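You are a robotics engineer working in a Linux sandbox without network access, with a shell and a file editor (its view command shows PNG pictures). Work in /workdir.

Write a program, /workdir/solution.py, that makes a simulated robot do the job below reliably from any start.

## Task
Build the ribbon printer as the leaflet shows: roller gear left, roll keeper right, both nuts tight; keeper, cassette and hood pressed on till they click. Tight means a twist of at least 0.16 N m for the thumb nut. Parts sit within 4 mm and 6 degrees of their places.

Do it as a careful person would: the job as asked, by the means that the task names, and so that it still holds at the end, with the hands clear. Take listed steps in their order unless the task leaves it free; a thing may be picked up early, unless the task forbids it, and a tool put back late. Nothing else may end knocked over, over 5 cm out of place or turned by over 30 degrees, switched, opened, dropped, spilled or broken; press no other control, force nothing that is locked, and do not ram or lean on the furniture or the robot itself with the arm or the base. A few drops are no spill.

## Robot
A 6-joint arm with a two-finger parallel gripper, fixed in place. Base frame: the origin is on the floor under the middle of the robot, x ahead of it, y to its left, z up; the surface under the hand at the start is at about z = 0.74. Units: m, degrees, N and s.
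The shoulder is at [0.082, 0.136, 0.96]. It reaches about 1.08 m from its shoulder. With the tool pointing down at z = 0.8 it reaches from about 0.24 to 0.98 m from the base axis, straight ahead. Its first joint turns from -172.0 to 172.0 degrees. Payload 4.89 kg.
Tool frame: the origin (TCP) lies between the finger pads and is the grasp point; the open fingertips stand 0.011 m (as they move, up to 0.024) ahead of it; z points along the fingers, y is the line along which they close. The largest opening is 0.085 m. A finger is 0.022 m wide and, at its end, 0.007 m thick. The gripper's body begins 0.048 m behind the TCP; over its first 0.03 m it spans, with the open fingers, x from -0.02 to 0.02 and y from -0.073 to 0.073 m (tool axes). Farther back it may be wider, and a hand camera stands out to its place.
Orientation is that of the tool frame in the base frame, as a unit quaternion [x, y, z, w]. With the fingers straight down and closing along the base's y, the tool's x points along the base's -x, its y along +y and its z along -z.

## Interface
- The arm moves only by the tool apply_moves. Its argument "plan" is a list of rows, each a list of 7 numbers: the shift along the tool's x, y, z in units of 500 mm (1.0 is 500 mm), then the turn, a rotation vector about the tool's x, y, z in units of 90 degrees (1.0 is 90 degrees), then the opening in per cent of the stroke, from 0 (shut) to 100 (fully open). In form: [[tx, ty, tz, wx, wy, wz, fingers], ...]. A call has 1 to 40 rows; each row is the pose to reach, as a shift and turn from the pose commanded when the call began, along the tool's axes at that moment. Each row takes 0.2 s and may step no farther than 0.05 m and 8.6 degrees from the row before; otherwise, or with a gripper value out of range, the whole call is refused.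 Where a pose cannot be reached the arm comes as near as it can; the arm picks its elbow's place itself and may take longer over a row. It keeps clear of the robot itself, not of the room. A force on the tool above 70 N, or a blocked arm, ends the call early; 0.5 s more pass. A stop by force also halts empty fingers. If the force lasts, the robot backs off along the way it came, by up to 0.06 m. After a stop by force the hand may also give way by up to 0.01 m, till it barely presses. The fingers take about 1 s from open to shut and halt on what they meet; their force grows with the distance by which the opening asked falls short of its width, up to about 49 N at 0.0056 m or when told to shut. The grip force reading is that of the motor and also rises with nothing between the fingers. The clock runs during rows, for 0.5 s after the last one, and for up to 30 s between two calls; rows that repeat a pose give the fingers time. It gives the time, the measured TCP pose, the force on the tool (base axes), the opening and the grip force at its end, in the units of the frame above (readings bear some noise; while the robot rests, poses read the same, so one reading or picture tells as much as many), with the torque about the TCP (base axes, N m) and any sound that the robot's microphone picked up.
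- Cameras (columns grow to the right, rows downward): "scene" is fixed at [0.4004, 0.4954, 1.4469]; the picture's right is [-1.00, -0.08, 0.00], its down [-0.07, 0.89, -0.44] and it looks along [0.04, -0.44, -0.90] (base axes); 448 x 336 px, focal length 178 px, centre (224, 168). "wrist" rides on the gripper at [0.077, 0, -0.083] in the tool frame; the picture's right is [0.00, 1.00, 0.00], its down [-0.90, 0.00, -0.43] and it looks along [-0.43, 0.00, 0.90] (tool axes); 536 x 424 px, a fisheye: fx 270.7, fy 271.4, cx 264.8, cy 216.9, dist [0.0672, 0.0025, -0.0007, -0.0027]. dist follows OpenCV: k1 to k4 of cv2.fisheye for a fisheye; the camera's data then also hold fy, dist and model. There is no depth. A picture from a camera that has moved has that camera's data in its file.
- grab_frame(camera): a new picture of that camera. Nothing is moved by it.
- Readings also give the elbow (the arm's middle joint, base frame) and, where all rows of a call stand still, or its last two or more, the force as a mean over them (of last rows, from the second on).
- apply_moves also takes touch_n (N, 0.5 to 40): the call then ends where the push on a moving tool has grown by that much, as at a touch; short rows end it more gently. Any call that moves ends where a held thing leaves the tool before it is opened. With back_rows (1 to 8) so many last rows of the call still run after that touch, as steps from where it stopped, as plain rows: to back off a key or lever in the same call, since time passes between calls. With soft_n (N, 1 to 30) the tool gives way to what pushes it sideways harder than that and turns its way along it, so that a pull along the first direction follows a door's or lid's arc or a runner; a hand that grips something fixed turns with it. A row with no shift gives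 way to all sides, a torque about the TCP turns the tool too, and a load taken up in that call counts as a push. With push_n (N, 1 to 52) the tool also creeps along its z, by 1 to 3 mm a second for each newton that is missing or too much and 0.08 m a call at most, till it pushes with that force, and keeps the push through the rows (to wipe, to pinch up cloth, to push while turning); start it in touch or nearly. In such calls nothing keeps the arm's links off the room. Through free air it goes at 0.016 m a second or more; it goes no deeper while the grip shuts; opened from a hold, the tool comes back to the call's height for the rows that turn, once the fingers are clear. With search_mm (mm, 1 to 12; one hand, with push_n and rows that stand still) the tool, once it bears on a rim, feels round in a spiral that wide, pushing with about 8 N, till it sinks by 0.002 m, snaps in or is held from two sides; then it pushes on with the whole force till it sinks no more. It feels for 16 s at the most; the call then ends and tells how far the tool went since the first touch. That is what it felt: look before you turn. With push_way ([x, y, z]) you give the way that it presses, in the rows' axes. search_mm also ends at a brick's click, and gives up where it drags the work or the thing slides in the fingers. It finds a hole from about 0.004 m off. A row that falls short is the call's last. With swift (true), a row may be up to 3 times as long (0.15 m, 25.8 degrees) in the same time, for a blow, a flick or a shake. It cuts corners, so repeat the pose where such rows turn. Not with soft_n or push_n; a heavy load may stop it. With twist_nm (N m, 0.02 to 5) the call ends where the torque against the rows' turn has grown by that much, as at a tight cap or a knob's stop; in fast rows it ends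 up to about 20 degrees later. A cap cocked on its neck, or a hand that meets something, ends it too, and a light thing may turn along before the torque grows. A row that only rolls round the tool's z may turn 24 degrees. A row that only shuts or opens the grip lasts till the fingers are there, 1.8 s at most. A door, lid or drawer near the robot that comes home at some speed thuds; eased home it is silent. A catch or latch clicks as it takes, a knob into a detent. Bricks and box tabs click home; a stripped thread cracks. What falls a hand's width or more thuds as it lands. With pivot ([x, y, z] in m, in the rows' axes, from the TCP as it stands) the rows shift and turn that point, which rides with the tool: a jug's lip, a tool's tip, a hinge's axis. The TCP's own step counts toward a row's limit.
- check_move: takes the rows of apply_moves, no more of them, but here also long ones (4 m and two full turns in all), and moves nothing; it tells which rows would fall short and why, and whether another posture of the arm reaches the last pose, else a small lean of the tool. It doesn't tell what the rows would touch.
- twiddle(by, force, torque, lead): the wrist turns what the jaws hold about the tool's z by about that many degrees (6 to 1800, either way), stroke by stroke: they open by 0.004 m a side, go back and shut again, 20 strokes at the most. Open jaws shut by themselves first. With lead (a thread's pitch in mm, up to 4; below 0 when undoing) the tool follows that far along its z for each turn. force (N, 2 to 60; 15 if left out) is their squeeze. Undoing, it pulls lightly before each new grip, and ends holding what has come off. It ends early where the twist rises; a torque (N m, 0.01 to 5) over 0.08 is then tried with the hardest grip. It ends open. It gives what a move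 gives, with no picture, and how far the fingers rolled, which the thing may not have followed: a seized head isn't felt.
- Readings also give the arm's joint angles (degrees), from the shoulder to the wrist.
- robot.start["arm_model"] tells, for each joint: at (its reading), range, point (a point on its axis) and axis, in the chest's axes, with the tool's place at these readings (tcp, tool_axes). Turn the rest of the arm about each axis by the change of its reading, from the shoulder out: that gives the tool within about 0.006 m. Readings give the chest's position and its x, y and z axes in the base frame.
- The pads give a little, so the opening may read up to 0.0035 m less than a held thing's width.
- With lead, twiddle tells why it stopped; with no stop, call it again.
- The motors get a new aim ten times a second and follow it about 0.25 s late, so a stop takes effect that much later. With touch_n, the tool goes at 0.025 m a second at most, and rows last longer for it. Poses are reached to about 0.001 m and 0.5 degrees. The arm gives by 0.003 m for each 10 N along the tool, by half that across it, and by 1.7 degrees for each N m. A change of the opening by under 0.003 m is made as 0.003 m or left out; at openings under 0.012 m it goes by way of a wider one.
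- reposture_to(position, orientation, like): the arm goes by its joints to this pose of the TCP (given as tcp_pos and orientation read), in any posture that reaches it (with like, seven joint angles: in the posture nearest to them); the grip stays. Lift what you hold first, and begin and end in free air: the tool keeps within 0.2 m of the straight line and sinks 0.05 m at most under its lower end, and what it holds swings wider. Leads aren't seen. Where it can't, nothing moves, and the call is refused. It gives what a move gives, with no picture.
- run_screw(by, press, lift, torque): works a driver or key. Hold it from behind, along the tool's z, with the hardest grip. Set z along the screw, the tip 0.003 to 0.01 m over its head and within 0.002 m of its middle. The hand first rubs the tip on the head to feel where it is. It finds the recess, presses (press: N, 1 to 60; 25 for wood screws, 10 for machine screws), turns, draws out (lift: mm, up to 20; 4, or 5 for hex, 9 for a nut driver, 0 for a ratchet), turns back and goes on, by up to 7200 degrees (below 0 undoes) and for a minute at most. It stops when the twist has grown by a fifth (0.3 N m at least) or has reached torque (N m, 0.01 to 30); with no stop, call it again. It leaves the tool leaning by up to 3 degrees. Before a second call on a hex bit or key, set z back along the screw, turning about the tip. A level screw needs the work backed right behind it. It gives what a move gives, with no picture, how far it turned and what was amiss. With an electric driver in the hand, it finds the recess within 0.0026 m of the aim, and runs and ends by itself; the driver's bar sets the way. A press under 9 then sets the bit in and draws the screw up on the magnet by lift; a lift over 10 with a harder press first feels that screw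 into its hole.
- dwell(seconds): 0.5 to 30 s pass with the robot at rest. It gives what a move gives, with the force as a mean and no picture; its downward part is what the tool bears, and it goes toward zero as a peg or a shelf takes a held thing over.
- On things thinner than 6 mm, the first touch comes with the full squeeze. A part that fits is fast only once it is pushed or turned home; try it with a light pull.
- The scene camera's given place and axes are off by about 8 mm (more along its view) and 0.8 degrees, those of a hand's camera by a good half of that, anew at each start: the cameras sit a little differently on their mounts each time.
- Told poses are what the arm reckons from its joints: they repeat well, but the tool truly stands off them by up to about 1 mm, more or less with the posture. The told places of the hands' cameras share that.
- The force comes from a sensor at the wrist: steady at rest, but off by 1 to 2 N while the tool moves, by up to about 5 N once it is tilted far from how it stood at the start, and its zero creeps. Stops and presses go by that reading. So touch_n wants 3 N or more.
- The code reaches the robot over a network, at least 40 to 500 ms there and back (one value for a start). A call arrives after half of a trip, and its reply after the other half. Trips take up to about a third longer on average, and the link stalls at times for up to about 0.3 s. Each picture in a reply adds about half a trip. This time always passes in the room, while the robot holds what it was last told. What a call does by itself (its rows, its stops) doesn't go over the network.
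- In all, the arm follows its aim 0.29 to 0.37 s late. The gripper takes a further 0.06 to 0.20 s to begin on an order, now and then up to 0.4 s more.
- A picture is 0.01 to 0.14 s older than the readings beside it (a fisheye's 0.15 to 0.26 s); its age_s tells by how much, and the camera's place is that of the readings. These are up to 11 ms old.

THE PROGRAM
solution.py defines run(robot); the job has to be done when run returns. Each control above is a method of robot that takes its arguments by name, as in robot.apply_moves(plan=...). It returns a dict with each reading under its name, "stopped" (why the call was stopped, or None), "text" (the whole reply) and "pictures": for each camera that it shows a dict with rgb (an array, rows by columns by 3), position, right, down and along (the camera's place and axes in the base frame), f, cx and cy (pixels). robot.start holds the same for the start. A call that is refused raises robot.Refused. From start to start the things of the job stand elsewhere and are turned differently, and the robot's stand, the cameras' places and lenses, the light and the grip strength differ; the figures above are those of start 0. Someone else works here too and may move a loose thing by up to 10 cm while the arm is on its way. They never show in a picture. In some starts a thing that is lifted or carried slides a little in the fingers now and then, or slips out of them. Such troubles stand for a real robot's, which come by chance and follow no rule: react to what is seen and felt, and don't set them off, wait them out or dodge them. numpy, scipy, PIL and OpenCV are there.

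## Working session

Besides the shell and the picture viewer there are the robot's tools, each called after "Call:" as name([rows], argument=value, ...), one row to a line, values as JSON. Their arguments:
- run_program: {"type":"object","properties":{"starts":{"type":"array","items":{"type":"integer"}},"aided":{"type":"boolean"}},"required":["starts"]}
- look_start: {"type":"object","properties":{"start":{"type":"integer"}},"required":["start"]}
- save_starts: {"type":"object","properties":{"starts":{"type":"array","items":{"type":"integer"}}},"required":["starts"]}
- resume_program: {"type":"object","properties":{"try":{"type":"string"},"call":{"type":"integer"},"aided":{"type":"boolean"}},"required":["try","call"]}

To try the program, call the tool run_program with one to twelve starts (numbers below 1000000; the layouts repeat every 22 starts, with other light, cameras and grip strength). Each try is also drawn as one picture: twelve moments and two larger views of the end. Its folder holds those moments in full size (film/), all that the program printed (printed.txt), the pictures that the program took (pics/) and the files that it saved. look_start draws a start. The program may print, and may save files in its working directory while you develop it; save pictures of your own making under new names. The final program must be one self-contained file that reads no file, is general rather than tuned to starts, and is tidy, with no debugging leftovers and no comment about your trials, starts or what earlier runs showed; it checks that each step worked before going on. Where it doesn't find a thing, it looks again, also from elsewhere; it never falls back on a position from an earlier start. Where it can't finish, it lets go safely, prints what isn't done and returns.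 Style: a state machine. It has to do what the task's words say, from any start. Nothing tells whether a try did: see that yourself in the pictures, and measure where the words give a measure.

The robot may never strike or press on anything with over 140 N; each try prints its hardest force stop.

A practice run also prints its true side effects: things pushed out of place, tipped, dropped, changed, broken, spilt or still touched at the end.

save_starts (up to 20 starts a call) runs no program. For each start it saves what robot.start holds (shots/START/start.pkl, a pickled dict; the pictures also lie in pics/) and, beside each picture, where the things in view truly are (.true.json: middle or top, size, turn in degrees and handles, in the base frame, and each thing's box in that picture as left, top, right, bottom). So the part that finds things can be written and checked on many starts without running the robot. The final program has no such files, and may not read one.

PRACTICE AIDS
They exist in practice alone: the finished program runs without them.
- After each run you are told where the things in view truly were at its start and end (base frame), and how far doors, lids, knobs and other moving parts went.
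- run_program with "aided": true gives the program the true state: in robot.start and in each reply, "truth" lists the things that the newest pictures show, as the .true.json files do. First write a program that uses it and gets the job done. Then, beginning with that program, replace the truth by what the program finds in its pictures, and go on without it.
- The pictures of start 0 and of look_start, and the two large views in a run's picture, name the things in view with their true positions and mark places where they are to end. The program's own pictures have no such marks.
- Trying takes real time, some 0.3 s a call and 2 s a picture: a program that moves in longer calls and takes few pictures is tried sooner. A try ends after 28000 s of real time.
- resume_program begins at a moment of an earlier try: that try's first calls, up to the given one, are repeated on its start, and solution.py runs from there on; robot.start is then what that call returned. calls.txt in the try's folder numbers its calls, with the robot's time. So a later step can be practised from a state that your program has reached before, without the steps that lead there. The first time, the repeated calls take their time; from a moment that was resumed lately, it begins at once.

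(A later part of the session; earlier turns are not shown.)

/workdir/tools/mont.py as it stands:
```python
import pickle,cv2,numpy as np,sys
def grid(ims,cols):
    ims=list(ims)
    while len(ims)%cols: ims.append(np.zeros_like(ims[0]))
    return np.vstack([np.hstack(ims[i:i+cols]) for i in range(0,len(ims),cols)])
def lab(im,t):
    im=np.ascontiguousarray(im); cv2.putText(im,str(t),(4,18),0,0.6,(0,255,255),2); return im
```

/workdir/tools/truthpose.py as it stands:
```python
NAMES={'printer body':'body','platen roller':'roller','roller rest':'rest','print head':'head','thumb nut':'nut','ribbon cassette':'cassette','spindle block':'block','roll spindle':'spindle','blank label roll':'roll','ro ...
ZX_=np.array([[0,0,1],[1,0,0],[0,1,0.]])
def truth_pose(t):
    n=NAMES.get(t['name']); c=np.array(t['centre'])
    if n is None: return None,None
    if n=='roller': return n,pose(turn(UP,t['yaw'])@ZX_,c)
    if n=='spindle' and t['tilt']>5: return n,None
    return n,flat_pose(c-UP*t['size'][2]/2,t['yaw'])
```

```bash
cd /workdir && cat dev/e_view.py dev/f_find.py
```

```text
# ---------------------------------------------------------------- pictures

# Logarithms of brightness, red/green and blue/green, each against the table's wood: middle and spread.
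PAINTS = {
    "wood": ((-0.15, 0.01, -0.01), (0.6, 0.06, 0.08)),
    "shell": ((0.0, -0.185, 0.27), (0.45, 0.07, 0.08)),
    "steel": ((0.15, -0.21, 0.32), (0.55, 0.07, 0.08)),
    "dark": ((-1.1, -0.23, 0.33), (0.42, 0.1, 0.11)),
    "glass": ((-0.07, -0.16, 0.24), (0.3, 0.07, 0.08)),
    "white": ((0.4, -0.18, 0.24), (0.38, 0.07, 0.08)),
    "paper": ((0.15, -0.18, 0.25), (0.75, 0.07, 0.09)),
    "red": ((-0.57, 0.5, 0.15), (0.6, 0.2, 0.12)),
    "blue": ((-0.55, -0.5, 0.76), (0.7, 0.25, 0.18)),
    "teal": ((-0.45, -1.1, 0.31), (0.7, 0.45, 0.11)),
    "green": ((-0.4, -0.6, 0.03), (0.6, 0.24, 0.14)),
    "brass": ((-0.25, 0.08, -0.8), (0.8, 0.13, 0.36)),
    "hub": ((-0.5, -0.28, 0.42), (0.4, 0.13, 0.17)),
    "hole": ((-1.8, -0.1, -0.1), (0.85, 1.1, 0.9)),
}
PICTURE_SIZE = (424, 536)
CAMERA_SEAT = pose(turn(vec(0, 1, 0), -25.47) @ turn(UP, 90), (0.077, 0, -0.083))


class Lens:
    """The hand camera: its fisheye, and its true seat on the tool against the told one."""

    def __init__(self, picture):
        self.focal = vec(picture["f"], picture["fy"])
        self.centre = vec(picture["cx"], picture["cy"])
        self.bend = np.r_[np.array(picture["dist"])[::-1], 1.0]
        self.fix = np.eye(4)
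        self.doubt = 8 * MM
        self.masks = {}

    @staticmethod
    def told(picture):
        axes = np.column_stack([picture["right"], picture["down"], picture["along"]])
        return pose(Rotation.from_matrix(axes).as_matrix(), picture["position"])

    @property
    def seat(self):
        return CAMERA_SEAT @ self.fix

    def correct(self, fix):
        self.fix, self.doubt, self.masks = fix, 1.5 * MM, {}

    def project(self, points):
        radius = np.hypot(points[..., 0], points[..., 1]) + 1e-12
        angle = np.minimum(np.arctan2(radius, points[..., 2]), 1.3)
        return self.centre + self.focal * points[..., :2] * (angle * np.polyval(self.bend, angle ** 2) / radius)[..., None]

    def rays(self, pixels):
        flat = (pixels - self.centre) / self.focal
        radius = np.linalg.norm(flat, axis=-1, keepdims=True) + 1e-12
        angle = radius
        for _ in range(6):
            angle = radius / np.polyval(self.bend, angle ** 2)
        return np.concatenate([np.sin(angle) * flat / radius, np.cos(angle)], axis=-1)

    def clear_pixels(self, opening):
        """The pixels that show neither the hand nor the rim of the picture."""
        key = 2 * round(opening / MM / 2)
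        if key not in self.masks:
            rows, columns = np.mgrid[2:PICTURE_SIZE[0]:4, 2:PICTURE_SIZE[1]:4]
            rays = self.rays(np.column_stack([columns.ravel(), rows.ravel()]))
            hand = Solid(*[p for p in hand_shape(key).pieces if p[0] != "camera"])
            clear = (hand.cast(self.seat[:3, 3], rays @ self.seat[:3, :3].T)[1] < 0) & (rays[:, 2] > 0.46)
            clear = cv2.resize(clear.reshape(rows.shape).astype(np.uint8), PICTURE_SIZE[::-1],
                               interpolation=cv2.INTER_NEAREST)
            size = 1 + 2 * round(self.doubt / 0.12 * self.focal[0])
            self.masks[key] = cv2.erode(clear, np.ones((size, size), np.uint8), borderValue=0) > 0
        return self.masks[key]


class View:
    """One picture of the hand camera."""

    def __init__(self, lens, picture, opening):
        self.lens, self.opening = lens, opening
        self.told = lens.told(picture)
        self.tool = self.told @ inverse(CAMERA_SEAT)
        self.rgb = cv2.GaussianBlur(np.asarray(picture["rgb"], np.float32), (0, 0), 0.6)
        logs = np.log(cv2.GaussianBlur(self.rgb, (0, 0), 0.6) + 4)
        tones = np.dstack([logs.mean(axis=2), logs[..., 0] - logs[..., 1], logs[..., 2] - logs[..., 1]])
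        woody = (np.abs(tones[..., 1] - 0.25) < 0.22) & (np.abs(tones[..., 2] + 0.35) < 0.25) & (tones[..., 0] > 3.4)
        self.tones = tones - (np.median(tones[woody], axis=0) if woody.sum() > 2000 else np.float32([4.7, 0.18, -0.3]))
        self.maps = {}

    @property
    def camera(self):
        return self.told @ self.lens.fix

    @property
    def eye(self):
        return self.camera[:3, 3]

    def project(self, points):
        return self.lens.project(apply(inverse(self.camera), points))

    def shows(self, pixels):
        index = np.clip(np.rint(pixels), 0, np.array(PICTURE_SIZE[::-1]) - 1).astype(int)
        return self.lens.clear_pixels(self.opening)[index[..., 1], index[..., 0]]

    def likeness(self, paint):
        """From 0 to 1 for each pixel: how much it looks like this paint."""
        if paint not in self.maps:
            middle, spread = np.float32(PAINTS[paint])
            self.maps[paint] = 1 / (1 + (((self.tones - middle) / spread) ** 2).sum(axis=2) ** 2 / 4)
        return self.maps[paint]

    def sample(self, paint, pixels):
        return pick(self.likeness(paint), pixels)


def pick(image, pixels, order=cv2.INTER_LINEAR):
    """The image's values at a table of pixel places."""
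    return cv2.remap(image, np.ascontiguousarray(pixels, np.float32), None, order, borderMode=cv2.BORDER_REPLICATE)


def unhidden(view, points, blockers):
    """Which points no other thing hides; the blockers are pairs of shape and pose."""
    free = np.ones(len(points), bool)
    for shape, T in blockers:
        into = inverse(T)
        eye = apply(into, view.eye)
        sight = apply(into, points) - eye
        depth = np.linalg.norm(sight, axis=1)
        near = np.linalg.norm(np.cross(sight, shape.centre - eye), axis=1) < (shape.radius + 2 * MM) * depth
        if near.any():
            free[near] &= (1 - shape.cast(eye, sight[near])[0]) * depth[near] < 1.5 * MM
    return free


def resemblance(view, shape, T, shifts=np.zeros((1, 3)), blockers=(), on_wood=True, count=28):
    """How well the picture shows the part's paints at this pose, and how much of it is in view, for each shift."""
    points, paints = shape.probes(apply(inverse(T), view.eye), count)
    points = apply(T, points)
    free = unhidden(view, points, blockers)
    pixels = view.project(points[free] + shifts[:, None, :])
    shown = view.shows(pixels)
    names, counts = np.unique(paints[paints != "none"], return_counts=True)
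    total, weights = np.zeros(len(shifts)), np.zeros(len(shifts))
    for paint, weight in [*zip(names, counts ** 0.35 / (counts ** 0.35).sum()), ("none", 0.6)]:
        group = paints[free] == paint
        if not group.any():
            continue
        like = view.sample(names[counts.argmax()] if paint == "none" else paint, pixels[:, group])
        if paint == "none" and names[counts.argmax()] != "wood":
            like = (1 - like + view.sample("wood", pixels[:, group])) / 2 if on_wood else 1 - like
        total += weight * (like * shown[:, group] + 0.5 * ~shown[:, group]).mean(axis=1)
        weights += weight
    return total / np.maximum(weights, 1e-9), shown.sum(axis=1) / len(points)


class EdgeMatch:
    """A part's edges at a guessed pose, each paired with the likeliest edge in the picture."""

    def __init__(self, view, shape, T, reach, blockers=()):
        self.view = view
        eye = apply(inverse(T), view.eye)
        step = np.clip(4 * np.linalg.norm(eye - shape.centre) / view.lens.focal[0], 1 * MM, shape.radius / 8)
        points, tangents, left, right = shape.edges(eye, max(step, shape.radius / 45))
        world, tangents = apply(T, points), tangents @ T[:3, :3].T
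        across = np.cross(world - view.eye, tangents)
        across *= 0.01 * MM / (np.linalg.norm(across, axis=1, keepdims=True) + 1e-12)
        pixels = view.project(world)
        along = view.project(world + tangents * 0.01 * MM) - pixels
        along /= np.linalg.norm(along, axis=1, keepdims=True) + 1e-12
        normals = along[:, ::-1] * (-1, 1)
        normals *= np.sign((normals * (view.project(world + across) - pixels)).sum(axis=1))[:, None]
        keep = view.shows(pixels) & unhidden(view, world + across * 100, blockers) \
            & unhidden(view, world - across * 100, blockers)
        self.share = keep.sum() / max(len(keep), 1)
        self.points, self.normals, self.targets = points[keep], normals[keep], pixels[keep]
        self.telling = (left != right)[keep]
        self.weights = np.zeros(len(self.points))
        if keep.any():
            self._snap(along[keep], left[keep], right[keep], reach)

    def _snap(self, along, left, right, reach):
        offsets = np.arange(-reach - 3, reach + 3.01, 0.5)
        line = self.targets[:, None] + self.normals[:, None] * offsets[:, None]
        colours = sum(pick(self.view.rgb, line + k * along[:, None], cv2.INTER_CUBIC) for k in (-1, 0, 1)) / 3
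        change = colours[:, 2:] - colours[:, :-2]
        grey = change.mean(axis=2, keepdims=True)
        strength = np.sqrt(grey[..., 0] ** 2 + 2 * ((change - grey) ** 2).sum(axis=2))[:, 3:-3]
        agree = np.ones(strength.shape)
        for paint in set(left) | set(right):
            if paint == "none":
                continue
            like = self.view.sample(paint, line)
            for side, other, here, there in ((left, right, like[:, 8:], like[:, :-8]),
                                             (right, left, like[:, :-8], like[:, 8:])):
                mine = side == paint
                agree[mine] *= 0.15 + 0.85 * here[mine]
                lone = mine & (other == "none") & (paint != "wood")
                agree[lone] *= 1 - 0.5 * there[lone]
        offsets = offsets[4:-4]
        peak = (strength[:, 1:-1] > strength[:, :-2]) & (strength[:, 1:-1] >= strength[:, 2:])
        merit = (strength ** 0.8 * agree * np.exp(-0.5 * (offsets / (0.7 * reach)) ** 2))[:, 1:-1] * peak
        i, j = np.arange(len(merit)), merit.argmax(axis=1) + 1
        before, best, after = strength[i, j - 1], strength[i, j], strength[i, j + 1]
        finer = np.clip(0.5 * (before - after) / (before - 2 * best + after - 1e-9), -0.5, 0.5)
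        self.targets = self.targets + self.normals * (offsets[j] + 0.5 * finer)[:, None]
        self.weights = np.clip((best - 2) / 8, 0, 1) * np.clip(3 * agree[i, j], 0, 1) * peak.any(axis=1)

    def misses(self, T, camera=None):
        """Pixels between each edge and its partner, with the part at this pose."""
        into = inverse(self.view.camera if camera is None else camera)
        return ((self.view.lens.project(apply(into @ T, self.points)) - self.targets) * self.normals).sum(axis=1)

    def support(self, T):
        """The share of the part's clear edges that the picture bears out."""
        if not self.telling.any():
            return 0.0
        return float((self.weights * (np.abs(self.misses(T)) < 1.2))[self.telling].mean())


def descend(misses, weights, x, scale, rounds=4):
    """Robust least squares for x, which is counted in units of its expected spread."""
    for _ in range(rounds):
        r = misses(x)
        J = np.column_stack([(misses(x + 1e-3 * e) - r) / 1e-3 for e in np.eye(len(x))])
        w = weights / (1 + (r / scale) ** 2)
        w = w / (1 + w.sum() / 60) / 0.6 ** 2
        x = x - np.linalg.solve(J.T @ (J * w[:, None]) + np.eye(len(x)), J.T @ (w * r) + x)
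    return x


def nudged(T, change, axes, pivot):
    """The pose shifted by change[:3] (m) and turned by change[3:] (degrees), in these axes and about the pivot."""
    R = rotation(axes @ np.radians(change[3:]))
    return pose(R, pivot - R @ pivot + axes @ change[:3]) @ T


def refine(views, shape, T, spread, axes=np.eye(3), pivot=None, reaches=(6, 4, 2.5, 2), blockers=()):
    """The pose that fits the part's edges in these pictures, and the share of edges that bear it out.

    The spread tells how far off the guess may be: millimetres along the axes, then degrees about them."""
    spread = np.array(spread, float) * (MM, MM, MM, 1, 1, 1)
    free = np.eye(6)[:, spread > 0] * spread[:, None]
    pivot = apply(T, shape.centre) if pivot is None else pivot

    def at(x):
        return nudged(T, free @ x, axes, pivot)

    x, matches = np.zeros(free.shape[1]), []
    for reach in reaches:
        matches = [EdgeMatch(view, shape, at(x), reach, blockers) for view in views]
        weights = np.concatenate([m.weights for m in matches])
        if weights.sum() < 4:
            return at(x), 0.0
        x = descend(lambda y: np.concatenate([m.misses(at(y)) for m in matches]), weights, x, reach / 4)
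    counts = [m.telling.sum() + 1e-9 for m in matches]
    return at(x), float(np.average([m.support(at(x)) for m in matches], weights=counts))


def calibrate(lens, views, shape, T):
    """Finds the camera's true seat from pictures of one standing part, and gives that part's pose."""
    fix, pivot = lens.fix, T[:3, 3]

    def at(x):
        slack = 0.25 * MM * x[9:].reshape(-1, 3)
        part = nudged(T, vec(8 * MM * x[6], 8 * MM * x[7], 0, 0, 0, 3 * x[8]), np.eye(3), pivot)
        return fix @ pose(rotation(np.radians(0.6 * x[3:6])), 6 * MM * x[:3]), part, slack

    def misses(x):
        seat, part, slack = at(x)
        return np.concatenate([m.misses(shifted(part, s), m.view.told @ seat) for m, s in zip(matches, slack)])

    x = np.zeros(9 + 3 * len(views))
    own = [refine([view], shape, T, (10, 10, 8, 1, 1, 3), reaches=(14, 9, 6, 4, 2.5))[0] for view in views]
    matches = [EdgeMatch(view, shape, part, 2) for view, part in zip(views, own)]
    weights = np.concatenate([m.weights for m in matches])
    for scale in (30, 3, 1, 0.5):
        x = descend(lambda y: 4 * misses(y), weights, x, 4 * scale, rounds=3)
    lens.correct(at(x)[0])
    return at(x)[1]


# ---------------------------------------------------------------- finding things

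def stance(name, tilt=0.0, lift=0.0, about=(1, 0, 0)):
    """The thing's pose over a point of the table, tipped about a level axis and resting on its lowest point."""
    R = turn(about, tilt)
    shape = SHAPES[name]
    foot = (shape.skin(4 * MM) @ R.T)[:, 2].min() if tilt else 0.0
    return pose(R, UP * (lift * MM - foot) - (R @ shape.centre) * (1, 1, 0))


class Looks:
    """What to look for: the ways a thing may stand, the turns worth trying and the paints that give it away.

    Cues are paints with the size (mm) of their patches; the ring is a paint round a dark hole, with its radius."""

    def __init__(self, stances, turns, cues, height, roam, ring=None):
        self.stances, self.turns, self.cues, self.ring = stances, turns, cues, ring
        self.height, self.roam = height * MM, roam * MM


LOOKS = {
    "body": Looks([stance("body")], range(0, 360, 12), {"shell": 45, "dark": 45}, 20, 45),
    "roller": Looks([stance("roller", 90, 9), stance("roller", 90)], range(0, 360, 10), {"red": 18}, 19, 9),
    "head": Looks([stance("head")], range(0, 360, 10), {"green": 16, "steel": 22}, 11, 14),
    "nut": Looks([stance("nut")], [0], {"brass": 7}, 12, 5),
    "cassette": Looks([stance("cassette")], range(0, 180, 10), {"blue": 18}, 20, 12),
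    "block": Looks([stance("block")], (0, 30, 60), {"hole": 3}, 28, 3, ("wood", 15)),
    "spindle": Looks([stance("spindle", tilt) for tilt in (0, 48, 62, 76, 90, 107)], range(0, 360, 12),
                     {"dark": 16, "wood": 40}, 35, 30),
    "roll": Looks([stance("roll")], [0], {"hole": 9}, 49, 10, ("white", 20)),
    "keeper": Looks([stance("keeper")], [0], {"teal": 16}, 4, 8),
    "reel": Looks([stance("reel", 90)], range(0, 360, 12), {"white": 18, "teal": 30}, 29, 24),
    "hood": Looks([stance("hood")], range(0, 180, 10), {"dark": 11, "glass": 28}, 44, 12),
}


def plan_grid(middle, radius, cell):
    steps = np.arange(-radius, radius + cell / 2, cell)
    return np.dstack([*np.meshgrid(steps, steps, indexing="ij"), np.zeros((len(steps),) * 2)]) + middle


def likely_spots(view, looks, table, near, within, most):
    """Places on the table where the picture shows the thing's telling paints."""
    cell = max(2, min(looks.cues.values()) / 4) * MM
    grid = plan_grid(vec(near[0], near[1], table + looks.height), within, cell)
    pixels = view.project(grid)
    shown = view.shows(pixels) & (np.linalg.norm(grid - view.eye, axis=2) < 2.2 * (view.eye[2] - table))
    merit = np.ones(shown.shape)
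    for paint, blur in looks.cues.items():
        merit *= ndimage.gaussian_filter(view.sample(paint, pixels) * shown, blur * MM / cell)
    if looks.ring:
        paint, radius = looks.ring
        maps = np.dstack([view.sample(paint, pixels), pick(view.tones, pixels)[..., 0]])
        ring = np.array([np.roll(maps, np.rint(heading(a)[:2] * radius * MM / cell).astype(int), (0, 1))
                         for a in range(0, 360, 30)])
        dip = cv2.blur(np.clip(np.sort(ring[..., 1], axis=0)[1] - maps[..., 1], 0, 1), (3, 3))
        merit *= dip * ring[..., 0].mean(axis=0) ** 3
    size = 1 + int(2 * max(8, min(looks.cues.values())) * MM / cell)
    peaks = (merit == ndimage.maximum_filter(merit, size)) & (merit > max(0.005, 0.1 * merit.max()))
    best = np.argsort(-merit[peaks])[:most]
    return grid[peaks][best] * (1, 1, 0) + UP * table


def best_stance(view, name, spot, blockers):
    """The pose round this spot at which the picture looks most like the thing."""
    looks, shape = LOOKS[name], SHAPES[name]

    def tried(base, place, yaw, roam):
        shifts = plan_grid(np.zeros(3), roam, roam / 3).reshape(-1, 3)
        score, share = resemblance(view, shape, flat_pose(place, yaw) @ base, shifts, blockers)
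        i = (score * np.minimum(1, 0.6 + share)).argmax()
        return score[i], base, place + shifts[i], yaw

    found = []
    for base in looks.stances:
        upright_rod = shape.round.all() and abs(base[2, 2]) > 0.99
        found += [tried(base, spot, yaw, looks.roam) for yaw in ([0] if upright_rod else looks.turns)]
    finer = []
    for _, base, place, yaw in sorted(found, key=lambda f: -f[0])[:4]:
        best = max((tried(base, place, yaw + d, looks.roam / 3) for d in (-4, 0, 4)), key=lambda f: f[0])
        finer.append(tried(*best[1:], looks.roam / 9))
    score, base, place, yaw = max(finer, key=lambda f: f[0])
    return score, flat_pose(place, yaw) @ base


def sightings(view, name, table, near, within, blockers, hints=()):
    """Poses near this point at which the picture may show the thing, each with a score from 0 to 1."""
    shape, found = SHAPES[name], []
    spread = (6, 6, 3, 6, 6, 6) if name == "spindle" else (6, 6, 0, 0, 0, 6)
    for spot in [*hints, *likely_spots(view, LOOKS[name], table, near, within, 6)]:
        score, T = best_stance(view, name, spot, blockers)
        if score < 0.45:
            continue
        # Wood on wood shows its turn by its edges alone.
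        guesses = [flat_pose(T[:3, 3], yaw) for yaw in range(0, 90, 7)] if name == "block" else [T]
        T, support = max((refine([view], shape, T, spread, blockers=blockers) for T in guesses), key=lambda f: f[1])
        score, share = resemblance(view, shape, T, blockers=blockers)
        if share[0] > 0.4:
            found.append((score[0] * support, T))
    return found


def orientations(name, count=110):
    """Orientations spread evenly over all the ways in which the thing may lie."""
    spins = [0] if is_round(name) else range(0, 180 if name in HALF_TURN_ALIKE else 360, 20)
    tilts = np.degrees(np.arccos(np.linspace(1, 0 if name == "roll" else -1, count)))
    return [turn(UP, 137.5 * k) @ turn(vec(1, 0, 0), tilt) @ turn(UP, spin)
            for k, tilt in enumerate(tilts) for spin in spins]


def any_poses(views, name, middle, blockers, most=16):
    """Poses of any kind round this point at which the pictures look most like the thing."""
    shape = SHAPES[name]
    cube = np.array(list(itertools.product((-1, 0, 1), repeat=3)))
    nudges = [np.eye(3)] + [turn(axis, angle) for axis in np.eye(3) for angle in (-8, 8)]

    def tried(R, place, roam):
        T = pose(R, place - R @ shape.centre)
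        likes = [resemblance(view, shape, T, cube * roam, blockers, on_wood=False, count=18) for view in views]
        scores = np.mean([score * np.minimum(1, 0.6 + share) for score, share in likes], axis=0)
        return scores.max(), R, place + cube[scores.argmax()] * roam

    chosen = []
    for _, R, place in sorted((tried(R, middle, shape.radius / 6) for R in orientations(name)), key=lambda f: -f[0]):
        axes = [2] if is_round(name) else [0, 2]
        if all(max(angle_between(R[:, i], T[:3, i]) for i in axes) > 25 for T in chosen):
            for roam in shape.radius / vec(8, 12, 24):
                _, R, place = max((tried(nudge @ R, place, roam) for nudge in nudges), key=lambda f: f[0])
            chosen.append(pose(R, place - R @ shape.centre))
            if len(chosen) == most:
                break
    return chosen


def find_leaflet(views, near, blockers):
    """The leaflet's pose, from the line near this point of the table where printed paper meets wood; or None."""
    cell, best = 0.005, (0.02, None)
    grid = plan_grid(near, 0.7, cell)
    maps, count = np.zeros(grid.shape, np.float32), np.zeros(grid.shape[:2] + (1,), np.float32)
    for view in views:
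        pixels = view.project(grid)
        shown = view.shows(pixels)
        shown[shown] = unhidden(view, grid[shown], blockers)
        brightness = view.tones[..., 0]
        ink = np.float32(cv2.blur(brightness, (9, 9)) - brightness > 0.06)
        layers = [view.sample("white", pixels), view.sample("wood", pixels), pick(ink, pixels)]
        maps += np.dstack(layers) * shown[..., None]
        count += shown[..., None]
    maps /= np.maximum(count, 1)
    for yaw in range(0, 360, 3):
        turned = (grid - near) @ turn(UP, yaw).T
        paper, wood, ink = np.moveaxis(pick(maps, turned[..., 1::-1] / cell + (len(grid) - 1) / 2), 2, 0)
        merit = np.roll(cv2.blur(paper, (11, 85)), -6, axis=1) * np.roll(cv2.blur(wood, (3, 85)), 2, axis=1)
        merit *= np.minimum(1, 10 * np.roll(cv2.blur(ink, (31, 61)), -20, axis=1))
        merit *= (turned @ heading(yaw + 90) > 0) / (1 + (np.linalg.norm(turned, axis=2) / 0.35) ** 4)
        if merit.max() > best[0]:
            foot = turned.reshape(-1, 3)[merit.argmax()] + near
            best = merit.max(), flat_pose(foot, yaw) @ pose(turn(vec(1, 0, 0), 54))
    if best[1] is None:
        return None
    axes = turn(UP, bearing(best[1][:3, 0]))
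    guesses = [shifted(best[1], axes[:, 0] * along) for along in np.arange(-0.105, 0.11, 0.015)]
    fits = [refine(views, SHAPES["leaflet"], T, (10, 8, 0, 0, 0, 2), axes, T[:3, 3], (8, 5, 3), blockers) for T in guesses]
    return max(fits, key=lambda fit: fit[1])[0]
```

```bash
cd /workdir && cat dev/a_head.py dev/d_parts.py dev/g_arm.py dev/c_solid.py
```

```text
import collections
import functools
import itertools
import math

import cv2
import numpy as np
from scipy import ndimage
from scipy.spatial.transform import Rotation

MM = 1e-3
UP = np.array([0.0, 0.0, 1.0])


# ---------------------------------------------------------------- geometry

def vec(*values):
    return np.array(values, float)


def unit(v):
    v = np.asarray(v, float)
    return v / (np.linalg.norm(v) + 1e-12)


def heading(degrees):
    return vec(math.cos(math.radians(degrees)), math.sin(math.radians(degrees)), 0)


def bearing(v):
    return math.degrees(math.atan2(v[1], v[0]))


def wrap(degrees, period=360.0):
    return (degrees + period / 2) % period - period / 2


def angle_between(a, b):
    return math.degrees(math.acos(np.clip(unit(a) @ unit(b), -1, 1)))


def rotation(rotvec):
    return cv2.Rodrigues(np.asarray(rotvec, float))[0]


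def turn(axis, degrees):
    return rotation(unit(axis) * math.radians(degrees))


def rotvec_of(R):
    return Rotation.from_matrix(R).as_rotvec()


def pose(R=None, p=(0, 0, 0)):
    T = np.eye(4)
    if R is not None:
        T[:3, :3] = R
    T[:3, 3] = p
    return T


def inverse(T):
    return pose(T[:3, :3].T, -T[:3, :3].T @ T[:3, 3])


def apply(T, points):
    return np.asarray(points, float) @ T[:3, :3].T + T[:3, 3]


def shifted(T, offset):
    return pose(T[:3, :3], T[:3, 3] + offset)


def flat_pose(p, yaw):
    return pose(turn(UP, yaw), p)


def tool_axes(along, closing):
    """Tool orientation from the way the fingers point and the line on which they close."""
    z = unit(along)
    y = unit(closing - z * (z @ closing))
    return np.column_stack([np.cross(y, z), y, z])


def tool_down(camera_side):
    """Fingers straight down, with the hand camera standing out toward this bearing."""
    return tool_axes(-UP, heading(camera_side - 90))


# ---------------------------------------------------------------- the kit

def body_pieces():
    pieces = [box("shell", (-60, 60), (-105, 105), (2, 8)),
              box("shell", (-60, 60), (99, 105), (2, 45)),
              box("shell", (-60, 60), (-105, -99), (2, 33.7))]
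    for s in (-1, 1):
        x = (42 * s, 54 * s)
        pieces += [box("shell", (54 * s, 60 * s), (-105, 105), (2, 45)),
                   box("dark", x, (-98.7, -72.5), (8, 45)), box("dark", x, (-72.5, -65.2), (8, 28.2)),
                   box("dark", x, (-65.2, -56), (8, 45)),
                   box("dark", x, (32.3, 42.5), (8, 57.8)), box("dark", x, (42.5, 53.9), (8, 39)),
                   box("dark", x, (53.9, 64.1), (8, 57.8)),
                   rod("steel", 2.8, (45, 67.5), STUD[0] * s, STUD[1]),
                   rod("dark", 2.8, (8, 50), 53.55 * s, 2.65), rod("dark", 2.8, (8, 50), 53.55 * s, 98.75),
                   box("dark", (28.6 * s, 33 * s), (-45.8, -5.8), (8, 15)),
                   box("dark", (-33, 33), (-25.8 + 16.8 * s, -25.8 + 20 * s), (8, 15))]
    return pieces


STUD = (46.9, -88.0)
SHAPES = {
    "body": Solid(*body_pieces()),
    "roller": Solid(rod("red", 8.9, (-30, 33.5)), rod("white", 10, (-39.3, -33.2)), rod("steel", 3, (-52, 52))),
    "rest": Solid(box("wood", (-54, 54), (-20, 20), (0, 4)),
                  box("wood", (-53, -44), (-12, 12), (4, 22)), box("wood", (44, 53), (-12, 12), (4, 22))),
    "head": Solid(box("steel", (-56, 56), (-17.85, 17.85), (0, 11)), box("green", (-30, 30), (6, 16), (10.95, 11.05)),
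                  *[spot("hole", 3.2, z, x, -7.8) for x in (-47, 47) for z in (0, 11)]),
    "nut": Solid(rod("brass", 11.5, (4, 15)), rod("brass", 7, (0, 4)), spot("hole", 2.8, 15), spot("hole", 2.8, 0)),
    "cassette": Solid(box("blue", (-27.5, 27.5), (-15.75, 15.75), (0, 32)),
                      *[spot("hub", 8, 32, x) for x in (-14, 14)],
                      *[spot("white", 2.9, 32, x, proud=0.1) for x in (-14, 14)]),
    "block": Solid(box("wood", (-45, 45), (-45, 45), (0, 28)), spot("hole", 5.75, 28)),
    "spindle": Solid(rod("dark", 4.9, (0, 24)), rod("dark", 29, (24, 27)), rod("dark", 12, (27, 75)),
                     rod("dark", 4.9, (75, 104))),
    "roll": Solid(rod("paper", 27, (0, 49.6)), spot("hole", 12.7, 49.6), spot("hole", 12.7, 0)),
    "keeper": Solid(rod("teal", 29, (0, 3)), rod("teal", 11, (3, 14)), spot("hole", 5.25, 14), spot("hole", 5.25, 0)),
    "reel": Solid(rod("dark", 4.9, (0, 104)), rod("dark", 29, (24, 27)), rod("paper", 27, (27, 76.6)),
                  rod("teal", 29, (77, 80)), rod("teal", 11, (80, 91))),
    "hood": Solid(box("none", (-60, 60), (-54.5, 54.5), (0, 34.8)), box("glass", (-59.4, 59.4), (-53.9, 53.9), (34.8, 35)),
                  box("dark", (-22, 22), (-6.9, 6.9), (35, 49))),
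    "leaflet": Solid(box("white", (-210, 210), (0, 328), (-0.1, 0))),
}
HALF_TURN_ALIKE = ("cassette", "hood")


def kind_of(name):
    return name.split()[0]


def shape_of(name):
    return SHAPES[kind_of(name)]


def is_round(name):
    return shape_of(name).round.all()


def fingertip(opening):
    """How far the fingertips stand ahead of the TCP at this opening."""
    return float(np.interp(opening / MM, (0, 12, 25, 40, 60, 85), (24.1, 24.4, 24.2, 22.7, 18.9, 11.2))) * MM


@functools.lru_cache(maxsize=None)
def hand_shape(opening_mm):
    """The gripper with its camera, in the tool frame."""
    h, t = opening_mm / 2, fingertip(opening_mm * MM) / MM
    pieces = [box("hand", (-20, 20), (-30, 30), (-100, -48)), rod("hand", 37.5, (-205, -95)),
              box("hand", (-55, -35), (-15, 15), (-122, -80)), box("camera", (68, 100), (-13, 13), (-112, -82))]
    for s in (-1, 1):
        pieces += [box("pad", (-11, 11), (s * h, s * (h + 7.5)), (t - 37.5, t)),
                   box("hand", (-8, 8), (s * (h + 7), s * (h + 13)), (t - 38, t - 8)),
                   box("hand", (-14, 14), (s * h, s * (h + 30)), (t - 55, t - 38)),
                   box("hand", (-20, 20), (s * h, s * min(73, h + 45)), (t - 75, t - 50)),
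                   box("hand", (-20, 20), (s * 20, s * 68), (-95, t - 70))]
    return Solid(*pieces)


# ---------------------------------------------------------------- moving

FULL_OPENING = 0.085


class Trouble(Exception):
    """A step did not go as planned."""


class Arm:
    """The robot's controls, in the frame in which the hand camera's places are told."""

    def __init__(self, robot):
        self.robot = robot
        self.model = Kinematics(robot.start)
        self.lens = Lens(robot.start["pictures"]["wrist"])
        self.offset = np.zeros(3)
        self.heard = []
        self._read(robot.start)
        self.asked = min(self.opening, FULL_OPENING)

    def _read(self, reply):
        self.tool = pose(Rotation.from_quat(reply["orientation"]).as_matrix(), reply["tcp_pos"] + self.offset)
        self.joints = np.array(reply["joint angles"])[self.model.used]
        self.opening = reply["gripper_width"]
        self.force = np.array(reply["ft_force"])
        self.stopped = reply.get("stopped")
        if reply.get("heard"):
            self.heard.append(str(reply["heard"]))

    def call(self, control, **arguments):
        try:
            self._read(getattr(self.robot, control)(**arguments))
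        except self.robot.Refused as refusal:
            raise Trouble(f"{control} was refused: {refusal}") from refusal

    def follow(self, poses, **options):
        """Runs through these tool poses; tells whether it came to the end of them."""
        grip = float(np.clip(100 * self.asked / FULL_OPENING, 0, 100))
        for first in range(0, len(poses), 40):
            steps = [inverse(self.tool) @ T for T in poses[first:first + 40]]
            rows = [[*(D[:3, 3] / 0.5).tolist(), *(np.degrees(rotvec_of(D[:3, :3])) / 90).tolist(), grip] for D in steps]
            self.call("apply_moves", plan=rows, **options)
            if self.stopped:
                return False
        return True

    def line(self, goal, step=0.02, hold=0, **options):
        return self.follow(straight(self.tool, goal, step) + [goal] * hold, **options)

    def shift(self, offset, step=0.02, hold=0, **options):
        return self.line(shifted(self.tool, offset), step, hold, **options)

    def grip(self, opening):
        self.asked = float(np.clip(opening, 0, FULL_OPENING))
        self.follow([self.tool])

    def dwell(self):
        self.follow([self.tool] * 3)

    @property
    def downward(self):
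        return (self.tool[:3, :3].T @ -UP).tolist()

    @property
    def clicked(self):
        return any("snap" in sound or "click" in sound for sound in self.heard)

    def push_home(self, force):
        """Presses straight down with this force for a moment, and eases off."""
        self.follow([self.tool] * 10, push_n=force, push_way=self.downward)
        self.follow([self.tool] * 5, push_n=2, push_way=self.downward)

    def look(self):
        view = View(self.lens, self.robot.grab_frame(camera="wrist")["pictures"]["wrist"], self.opening)
        self.offset = self.offset + view.tool[:3, 3] - self.tool[:3, 3]
        self.tool = view.tool
        return view


def straight(start, goal, step, angle=6.0):
    """Poses along the straight way from one pose to another, without the first."""
    way, twist = goal[:3, 3] - start[:3, 3], rotvec_of(start[:3, :3].T @ goal[:3, :3])
    n = max(1, math.ceil(np.linalg.norm(way) / step), math.ceil(math.degrees(np.linalg.norm(twist)) / angle))
    return [pose(start[:3, :3] @ rotation(twist * k / n), start[:3, 3] + way * k / n) for k in range(1, n + 1)]


def swing(model, start, goal, step, angle=7.0):
    """Poses along the way on which all joints turn evenly, without the first; None if an end is out of reach."""
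    a, b = model.joints(start), model.joints(goal)
    if a is None or b is None:
        return None
    errors = [T[:3, 3] - model.links(q)[0][:3, 3] for T, q in ((start, a), (goal, b))]

    def at(share):
        return shifted(model.links(a + (b - a) * share)[0], errors[0] + (errors[1] - errors[0]) * share)

    coarse = [at(share) for share in np.linspace(0, 1, 9)]
    rows = max(max(np.linalg.norm((B - A)[:3, 3]) / step, apart(A, B)[1] / angle) for A, B in zip(coarse, coarse[1:]))
    n = max(1, math.ceil(8 * rows))
    return [at(k / n) for k in range(1, n)] + [goal]


def apart(A, B):
    """The distance and the angle between two poses."""
    return np.linalg.norm((B - A)[:3, 3]), math.degrees(np.linalg.norm(rotvec_of(A[:3, :3].T @ B[:3, :3])))


def backed(tool, distance):
    return shifted(tool, -distance * tool[:3, 2])


def lean_of(tool):
    return angle_between(tool[:3, 2], -UP)


# ---------------------------------------------------------------- shapes

class Solid:
    """A part made of boxes and of rods along its z axis. Sizes are given in millimetres."""

    def __init__(self, *pieces):
        self.pieces = list(pieces)
        self.paints = np.array([p[0] for p in pieces] + ["none"])
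        self.round = np.array([p[1] for p in pieces])
        self.middle = np.array([p[2] for p in pieces]) * MM
        self.half = np.array([p[3] for p in pieces]) * MM
        self.low = (self.middle - self.half).min(axis=0)
        self.high = (self.middle + self.half).max(axis=0)
        self.centre = (self.low + self.high) / 2
        self.corners = np.array(list(itertools.product(*zip(self.low, self.high))))
        self.radius = np.linalg.norm(self.high - self.centre)

    def distance(self, points):
        """Signed distance of points (in the part's frame) from the part."""
        d = np.abs(points[:, None, :] - self.middle)
        gap = d - self.half
        gap[:, self.round, 0] = np.hypot(d[:, self.round, 0], d[:, self.round, 1]) - self.half[self.round, 0]
        gap[:, self.round, 1] = -1.0
        return (np.linalg.norm(np.maximum(gap, 0), axis=2) + np.minimum(gap.max(axis=2), 0)).min(axis=1)

    def cast(self, eye, rays):
        """For each ray from the eye: how far it runs, the piece it meets (-1 for none) and the face."""
        o = (eye - self.middle)[None]
        d = np.where(np.abs(rays) < 1e-9, 1e-9, rays)[:, None, :]
        a, b = (-self.half - o) / d, (self.half - o) / d
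        near, far = np.minimum(a, b), np.maximum(a, b)
        if self.round.any():
            o2, d2 = o[:, self.round, :2], d[:, :, :2]
            qa, qb = (d2 ** 2).sum(2), (o2 * d2).sum(2)
            root = qb ** 2 - qa * ((o2 ** 2).sum(2) - self.half[self.round, 0] ** 2)
            width = np.where(root > 0, np.sqrt(np.abs(root)), -1.0)
            near[:, self.round, :2] = ((-qb - width) / qa)[..., None]
            far[:, self.round, :2] = ((-qb + width) / qa)[..., None]
        enter = near.max(axis=2)
        enter[(enter > far.min(axis=2)) | (enter < 0)] = np.inf
        piece, rows = enter.argmin(axis=1), np.arange(len(rays))
        length = enter[rows, piece]
        return length, np.where(np.isfinite(length), piece, -1), near[rows, piece].argmax(axis=1)

    def outline(self, eye, step):
        """Points, with their tangents, on all the edges that could show from the eye."""
        points, tangents = [], []

        def line(a, b):
            length = np.linalg.norm(b - a)
            n = int(length / step)
            if n >= 2:
                points.append(a + (b - a) * ((np.arange(n - 1) + 1.0) / n)[:, None])
                tangents.append(np.tile((b - a) / length, (n - 1, 1)))

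        for is_round, middle, half in zip(self.round, self.middle, self.half):
            e = eye - middle
            ends = [np.sign(e[2])] if half[2] < 0.2 * MM else [-1, 1]
            if is_round:
                n = max(10, int(2 * math.pi * half[0] / step))
                angle = (np.arange(n) + 0.5) * 2 * math.pi / n
                out = np.column_stack([np.cos(angle), np.sin(angle), np.zeros(n)])
                for end in ends:
                    shown = (out @ e > half[0]) | (end * e[2] > half[2])
                    points.append(middle + out[shown] * half[0] + UP * end * half[2])
                    tangents.append(np.cross(UP, out[shown]))
                if math.hypot(e[0], e[1]) > half[0]:
                    spread = math.degrees(math.acos(half[0] / math.hypot(e[0], e[1])))
                    for side in (-spread, spread):
                        foot = middle + heading(bearing(e) + side) * half[0]
                        line(foot - UP * half[2], foot + UP * half[2])
                continue
            for i, j, k in ((0, 1, 2), (1, 0, 2), (2, 0, 1)):
                for sj, sk in itertools.product((-1, 1), ends if k == 2 else (-1, 1)):
                    if sj * e[j] > half[j] or sk * e[k] > half[k]:
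                        a = np.zeros(3)
                        a[i], a[j], a[k] = -1, sj, sk
                        b = a.copy()
                        b[i] = 1
                        line(middle + a * half, middle + b * half)
        return np.vstack(points), np.vstack(tangents)

    def edges(self, eye, step):
        """The edges that do show: points, tangents and the paint on their left and right."""
        points, tangents = self.outline(eye, step)
        sight = points - eye
        across = np.cross(sight, tangents)
        size = np.linalg.norm(across, axis=1, keepdims=True)
        across *= 0.15 * MM / (size + 1e-12)
        (l1, p1, f1), (l2, p2, f2) = self.cast(eye, sight + across), self.cast(eye, sight - across)
        depth = np.linalg.norm(sight, axis=1)
        l1, l2 = np.minimum(l1, 9.0), np.minimum(l2, 9.0)
        seen = ((np.maximum(l1, l2) - 1) * depth > -2 * MM) & ((np.minimum(l1, l2) - 1) * depth > -8 * MM)
        differs = (self.paints[p1] != self.paints[p2]) | (f1 != f2) | (np.abs(l1 - l2) * depth > 3 * MM)
        painted = (self.paints[p1] != "none") | (self.paints[p2] != "none")
        keep = seen & differs & painted & (size[:, 0] > 0.25 * depth)
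        return points[keep], tangents[keep], self.paints[p1[keep]], self.paints[p2[keep]]

    def probes(self, eye, count):
        """Points spread over the part as seen from the eye and over a fringe round it, with their paints."""
        ahead = unit(self.centre - eye)
        longest = np.eye(3)[np.argsort(self.high - self.low)[::-1]]
        across = next(unit(np.cross(ahead, axis)) for axis in longest if abs(axis @ ahead) < 0.8)
        axes = np.array([across, np.cross(ahead, across)])
        sight = self.corners - eye
        flat = sight @ axes.T / np.maximum(sight @ ahead, 0.02)[:, None]
        middle, half = (flat.max(axis=0) + flat.min(axis=0)) / 2, np.ptp(flat, axis=0) / 2
        step = 2 * math.sqrt(half.prod()) / count
        grid = np.stack(np.meshgrid(*[np.arange(-h - 3 * step, h + 3 * step, step) for h in half]), axis=-1)
        rays = ahead + (middle + grid.reshape(-1, 2)) @ axes
        length, piece, _ = self.cast(eye, rays)
        gap, nearest = ndimage.distance_transform_edt((piece < 0).reshape(grid.shape[:2]), return_indices=True)
        length = length.reshape(gap.shape)[tuple(nearest)].ravel()
        keep = (gap.ravel() < 3.1) & np.isfinite(length)
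        return eye + rays[keep] * length[keep, None], self.paints[piece[keep]]

    def skin(self, step):
        """Points spread over the faces of all pieces."""
        points = []
        for is_round, middle, half in zip(self.round, self.middle, self.half):
            spans = [np.linspace(-1, 1, 2 + int(2 * h / step)) for h in half]
            grid = np.array(list(itertools.product(*spans)))
            grid = grid[np.abs(grid).max(axis=1) > 0.999]
            if is_round:
                reach = np.abs(grid[:, :2]).max(axis=1) / np.maximum(np.hypot(grid[:, 0], grid[:, 1]), 1e-9)
                grid[:, :2] *= reach[:, None]
            points.append(middle + grid * half)
        points = np.vstack(points)
        return points[self.distance(points) > -1 * MM]


def box(paint, x, y, z):
    spans = np.sort([x, y, z], axis=1)
    return paint, False, spans.mean(axis=1), (spans[:, 1] - spans[:, 0]) / 2


def rod(paint, radius, z, x=0.0, y=0.0):
    return paint, True, vec(x, y, (z[0] + z[1]) / 2), vec(radius, radius, abs(z[1] - z[0]) / 2)


def spot(paint, radius, z, x=0.0, y=0.0, proud=0.05):
    return rod(paint, radius, (z - abs(proud), z + abs(proud)), x, y)
```

```bash
cd /workdir; cat tools/run.py tools/mk.py tools/sm.py; grep -n "" runs/019_start136/log.txt | grep -v "apply " | sed -n 1,400p | grep -n -i "head" | head -60
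```

```text
# exec(open('tools/run.py').read()); v,d=lk('011_start9',3)
import sys,time,pickle,re; sys.path.insert(0,'/workdir/tools')
import glob as _g
exec(''.join(open(f).read() for f in sorted(_g.glob('/workdir/dev/[a-l]_*.py')))+open('/workdir/tools/truthpose.py').read())
from mont import *
np.set_printoptions(suppress=True,linewidth=200,precision=3)
_L={}
def rundir(r): return sorted(_g.glob(f'/workdir/runs/{r}*'))[-1]
def lk(r,n,fix='own',lens=None):
    d=pickle.load(open(f'{rundir(r)}/looks/{n:03d}.pkl','rb')); p=dict(d['pic']); p['rgb']=cv2.imdecode(p['rgb'],1)
    if lens is None:
        lens=Lens(p); F=d['fix'] if isinstance(fix,str) else fix
        if F is not None and not np.allclose(F,np.eye(4)): lens.correct(F)
    return View(lens,p,d['w']),d
def draw(v,items,k=2,mask=False,crop=None):
    im=np.clip(255*(np.maximum(v.rgb,0)/255.)**0.8,0,255).astype(np.uint8)[...,::-1].copy()
    if mask: im[~v.lens.clear_pixels(v.opening),0]=160
    im=cv2.resize(im,None,fx=k,fy=k,interpolation=cv2.INTER_CUBIC)
    for sh,T,*c in items:
        eye=apply(inverse(T),v.eye); P=sh.edges(eye,max(1*MM,min(sh.radius/8,np.linalg.norm(eye)/70)))[0]
        for u in (v.project(apply(T,P))+0.5)*k-0.5: cv2.circle(im,(int(u[0]*16),int(u[1]*16)),10,c[0] if c else (0,0,255),-1,cv2.LINE_AA,4)
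    if crop: im=im[crop[2]*k:crop[3]*k,crop[0]*k:crop[1]*k]
    return im
def truths(d):
    out={}
    for t in d['truth']:
        n,T=truth_pose(t)
        if n and T is not None: out.setdefault(n,[]).append(T)
    return out
def scene_of(r,n):
    """scene as it was at look n (chart rebuilt from the first looks)"""
    s=int(rundir(r).split('start')[-1]); st=pickle.load(open(f'/workdir/shots/{s%22}/start.pkl','rb'))
    v,d=lk(r,n); sc=Scene(Kinematics(st),d['table']); V=[]
    log=open(rundir(r)+'/log.txt').read(); m=len(re.findall(r'^   look',log[:log.index('take_stock')],re.M))
    sc.poses=dict(lk(r,m+1)[1]['poses']); sc.chart([lk(r,k,lens=v.lens)[0] for k in range(1,m)]); sc.poses=dict(d['poses'])
    return sc,Planner(sc)
def mapimg(sc,marks=(),k=3):
    im=np.zeros(sc.bare.shape+(3,),np.uint8)+40; im[sc.seen]=(60,60,160); im[sc.bare]=(120,170,200); im[sc.to_clutter==0]=(0,0,255)
    im=cv2.resize(im,None,fx=k,fy=k,interpolation=cv2.INTER_NEAREST)
    def px(P): return (((P[:,:2]-sc.grid[0,0,:2])/sc.CELL+0.5)*k)[:,::-1].astype(int)
    for n,T in sc.poses.items():
        for u in px(apply(T,skin_of(kind_of(n)))): cv2.circle(im,tuple(u),0,(200,80,0),-1)
        cv2.putText(im,n,tuple(px(T[None,:3,3])[0]),0,0.4,(0,0,0))
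    for p in marks: cv2.circle(im,tuple(px(np.array([p]))[0]),3,(0,255,0),-1)
    c=px(sc.model.base[None])[0]; cv2.circle(im,tuple(c),int(0.92/sc.CELL*k),(255,255,255),1)
    ys,xs=np.nonzero(cv2.resize(sc.bare.astype(np.uint8),None,fx=k,fy=k)); return im[max(0,ys.min()-20):ys.max()+20,max(0,xs.min()-20):xs.max()+20][::-1,::-1].copy()
import sys,glob; sys.path.insert(0,'/workdir/tools')
from mont import *
# mk.py crop cols scale RUN:START:n,n ...
c=[int(x)*2 for x in sys.argv[1].split(',')] if sys.argv[1]!='-' else [0,1072,0,848]; k=float(sys.argv[3]); ims=[]
for a in sys.argv[4:]:
    r,s,ns=a.split(':'); d=glob.glob(f'/workdir/runs/{r}_start{s}')[-1]
    ims+=[lab(cv2.resize(cv2.imread(f'{d}/looks/{int(n):03d}.jpg')[c[2]:c[3],c[0]:c[1]],None,fx=k,fy=k,interpolation=cv2.INTER_AREA if k<1 else cv2.INTER_CUBIC),f'{s}:{n}') for n in ns.split(',')]
cv2.imwrite('/workdir/out/a.png',grid(ims,int(sys.argv[2])))
import sys,glob,re
# sm.py RUN [starts]: one line per job with the notable numbers
for d in sorted(glob.glob(f'/workdir/runs/{sys.argv[1]}_*'),key=lambda d:int(d.split('start')[-1])):
    if len(sys.argv)>2 and d.split('start')[-1] not in sys.argv[2].split(','): continue
    print('==',d.split('/')[-1]); state=part=None; row=[]; look=0
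    def flush():
        global row
        if row: print('  ',part,' '.join(row))
        row=[]
    for l in open(d+'/log.txt'):
        l=l.rstrip()
        if l.startswith('END'): flush(); print('  ',l[:l.index(']')+1]); break
        if not l.startswith(' '):
            w=l.split(' ',1); 
            if w[0] in('Traceback',) or 'Error' in w[0]: row.append(l[:150]); continue
            if len(w)<2: continue
            if w[1]!=part: flush(); part=w[1]
            state=w[0]; 
            if state not in 'survey calibrate feel_table take_stock plan reach take carry align insert regrip_nut tick_off tighten press release verify finish'.split(): row.append('<'+state+'>')
            continue
        t=l.split()
        if not t: continue
        if t[0]=='look': look=t[1]
        elif t[0]=='fit':
            m=re.match(r'\s+fit (.*) (\d\.\d+) \[(.*?)\]\[(.*?)\]',l); n,s=m[1],float(m[2]); dd=sum(float(x)**2 for x in m[3].split())**.5; a=sum(float(x)**2 for x in m[4].split())**.5
            if state not in('calibrate','take_stock') and (s<0.45 or dd>2): row.append(f'{state[:3]}[{look}]:{n}={s:.2f}/{dd:.1f}mm')
        elif t[0]=='grasp':
            m=re.findall(r'\[(.*?)\]',l); dd=sum(float(x)**2 for x in m[0].split())**.5; a=sum(float(x)**2 for x in m[1].split())**.5
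            if t[1]!='True' or dd>1 or a>1.5: row.append(f'G[{look}]{"" if t[1]=="True" else "LOST"}{dd:.1f}mm/{a:.1f}')
        elif t[0]=='above': row.append(f'{state[:3]}={t[2]}')
        elif t[0]=='cost':
            if float(t[1])>5 or t[-1]!='True': row.append(f'cost{t[1]}/lean{t[3]}'+('' if t[-1]=='True' else '/'+t[4]+t[5]))
        elif t[0]=='cpu':
            if float(t[1])>15 and state!='survey': row.append(f'cpu-{state}{t[1]}')
        elif t[0]=='table': row.append(' '.join(t))
        elif t[0]=='NOTE': row.append('{'+' '.join(t[1:])+'}')
        elif re.match(r'\d+s$',t[0]):
            if 'stopped' in l and 'TOUCH' not in l: row.append('STOP:'+l[l.index('stopped'):][:70])
            elif 'TOUCH' in l and state not in('insert','feel_table','set_down'): row.append(f'touch-{state}')
            if 'search_mm' in l: row.append('SPIRAL')
            h=re.search(r"\['.*?'\]",l)
            if h: row.append(h[0].replace("'",''))
            if t[1]=='twidd': row.append('tw'+re.search(r"rolled': ([-\d]+)",l)[1]+('*' if 'rose' in l else ''))
    else: flush()
20:29:     fit head 0.75 [0.90 -4.03 0.00][0.0 0.0 -0.7]
156:233:plan head
158:235:reach head
160:238:     fit head 0.68 [0.30 -0.08 0.00][0.0 0.0 0.0]
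161:239:take head
163:244:     fit head 0.52 [-0.17 -0.61 0.00][0.0 0.0 0.1]
167:253:recover head
168:257:plan head
169:258:     NOTE search head 51
179:273:reach head
181:276:     fit head 0.91 [-0.37 -0.00 -0.00][0.0 0.0 -0.0]
182:277:take head
184:282:     fit head 0.63 [-0.07 -0.26 -0.01][0.0 0.0 -0.1]
187:286:carry head
188:288:set_down head
191:295:plan head
192:296:     NOTE search head 60
215:337:     NOTE sweep 4 head=0.00
236:374:     NOTE sweep 4 head=0.00
238:376:recover head
239:377:plan head
240:378:     NOTE search head 94
263:419:     NOTE sweep 4 head=0.00
284:456:     NOTE sweep 4 head=0.00
286:458:recover head
287:459:plan head
288:460:     NOTE search head 128
311:501:     NOTE sweep 4 head=0.00
332:538:     NOTE sweep 4 head=0.00
334:540:recover head
335:541:plan head
336:542:     NOTE search head 162
359:583:     NOTE sweep 4 head=0.00
380:620:     NOTE sweep 4 head=0.00
382:622:recover head
383:623:plan head
384:624:     NOTE search head 196
```

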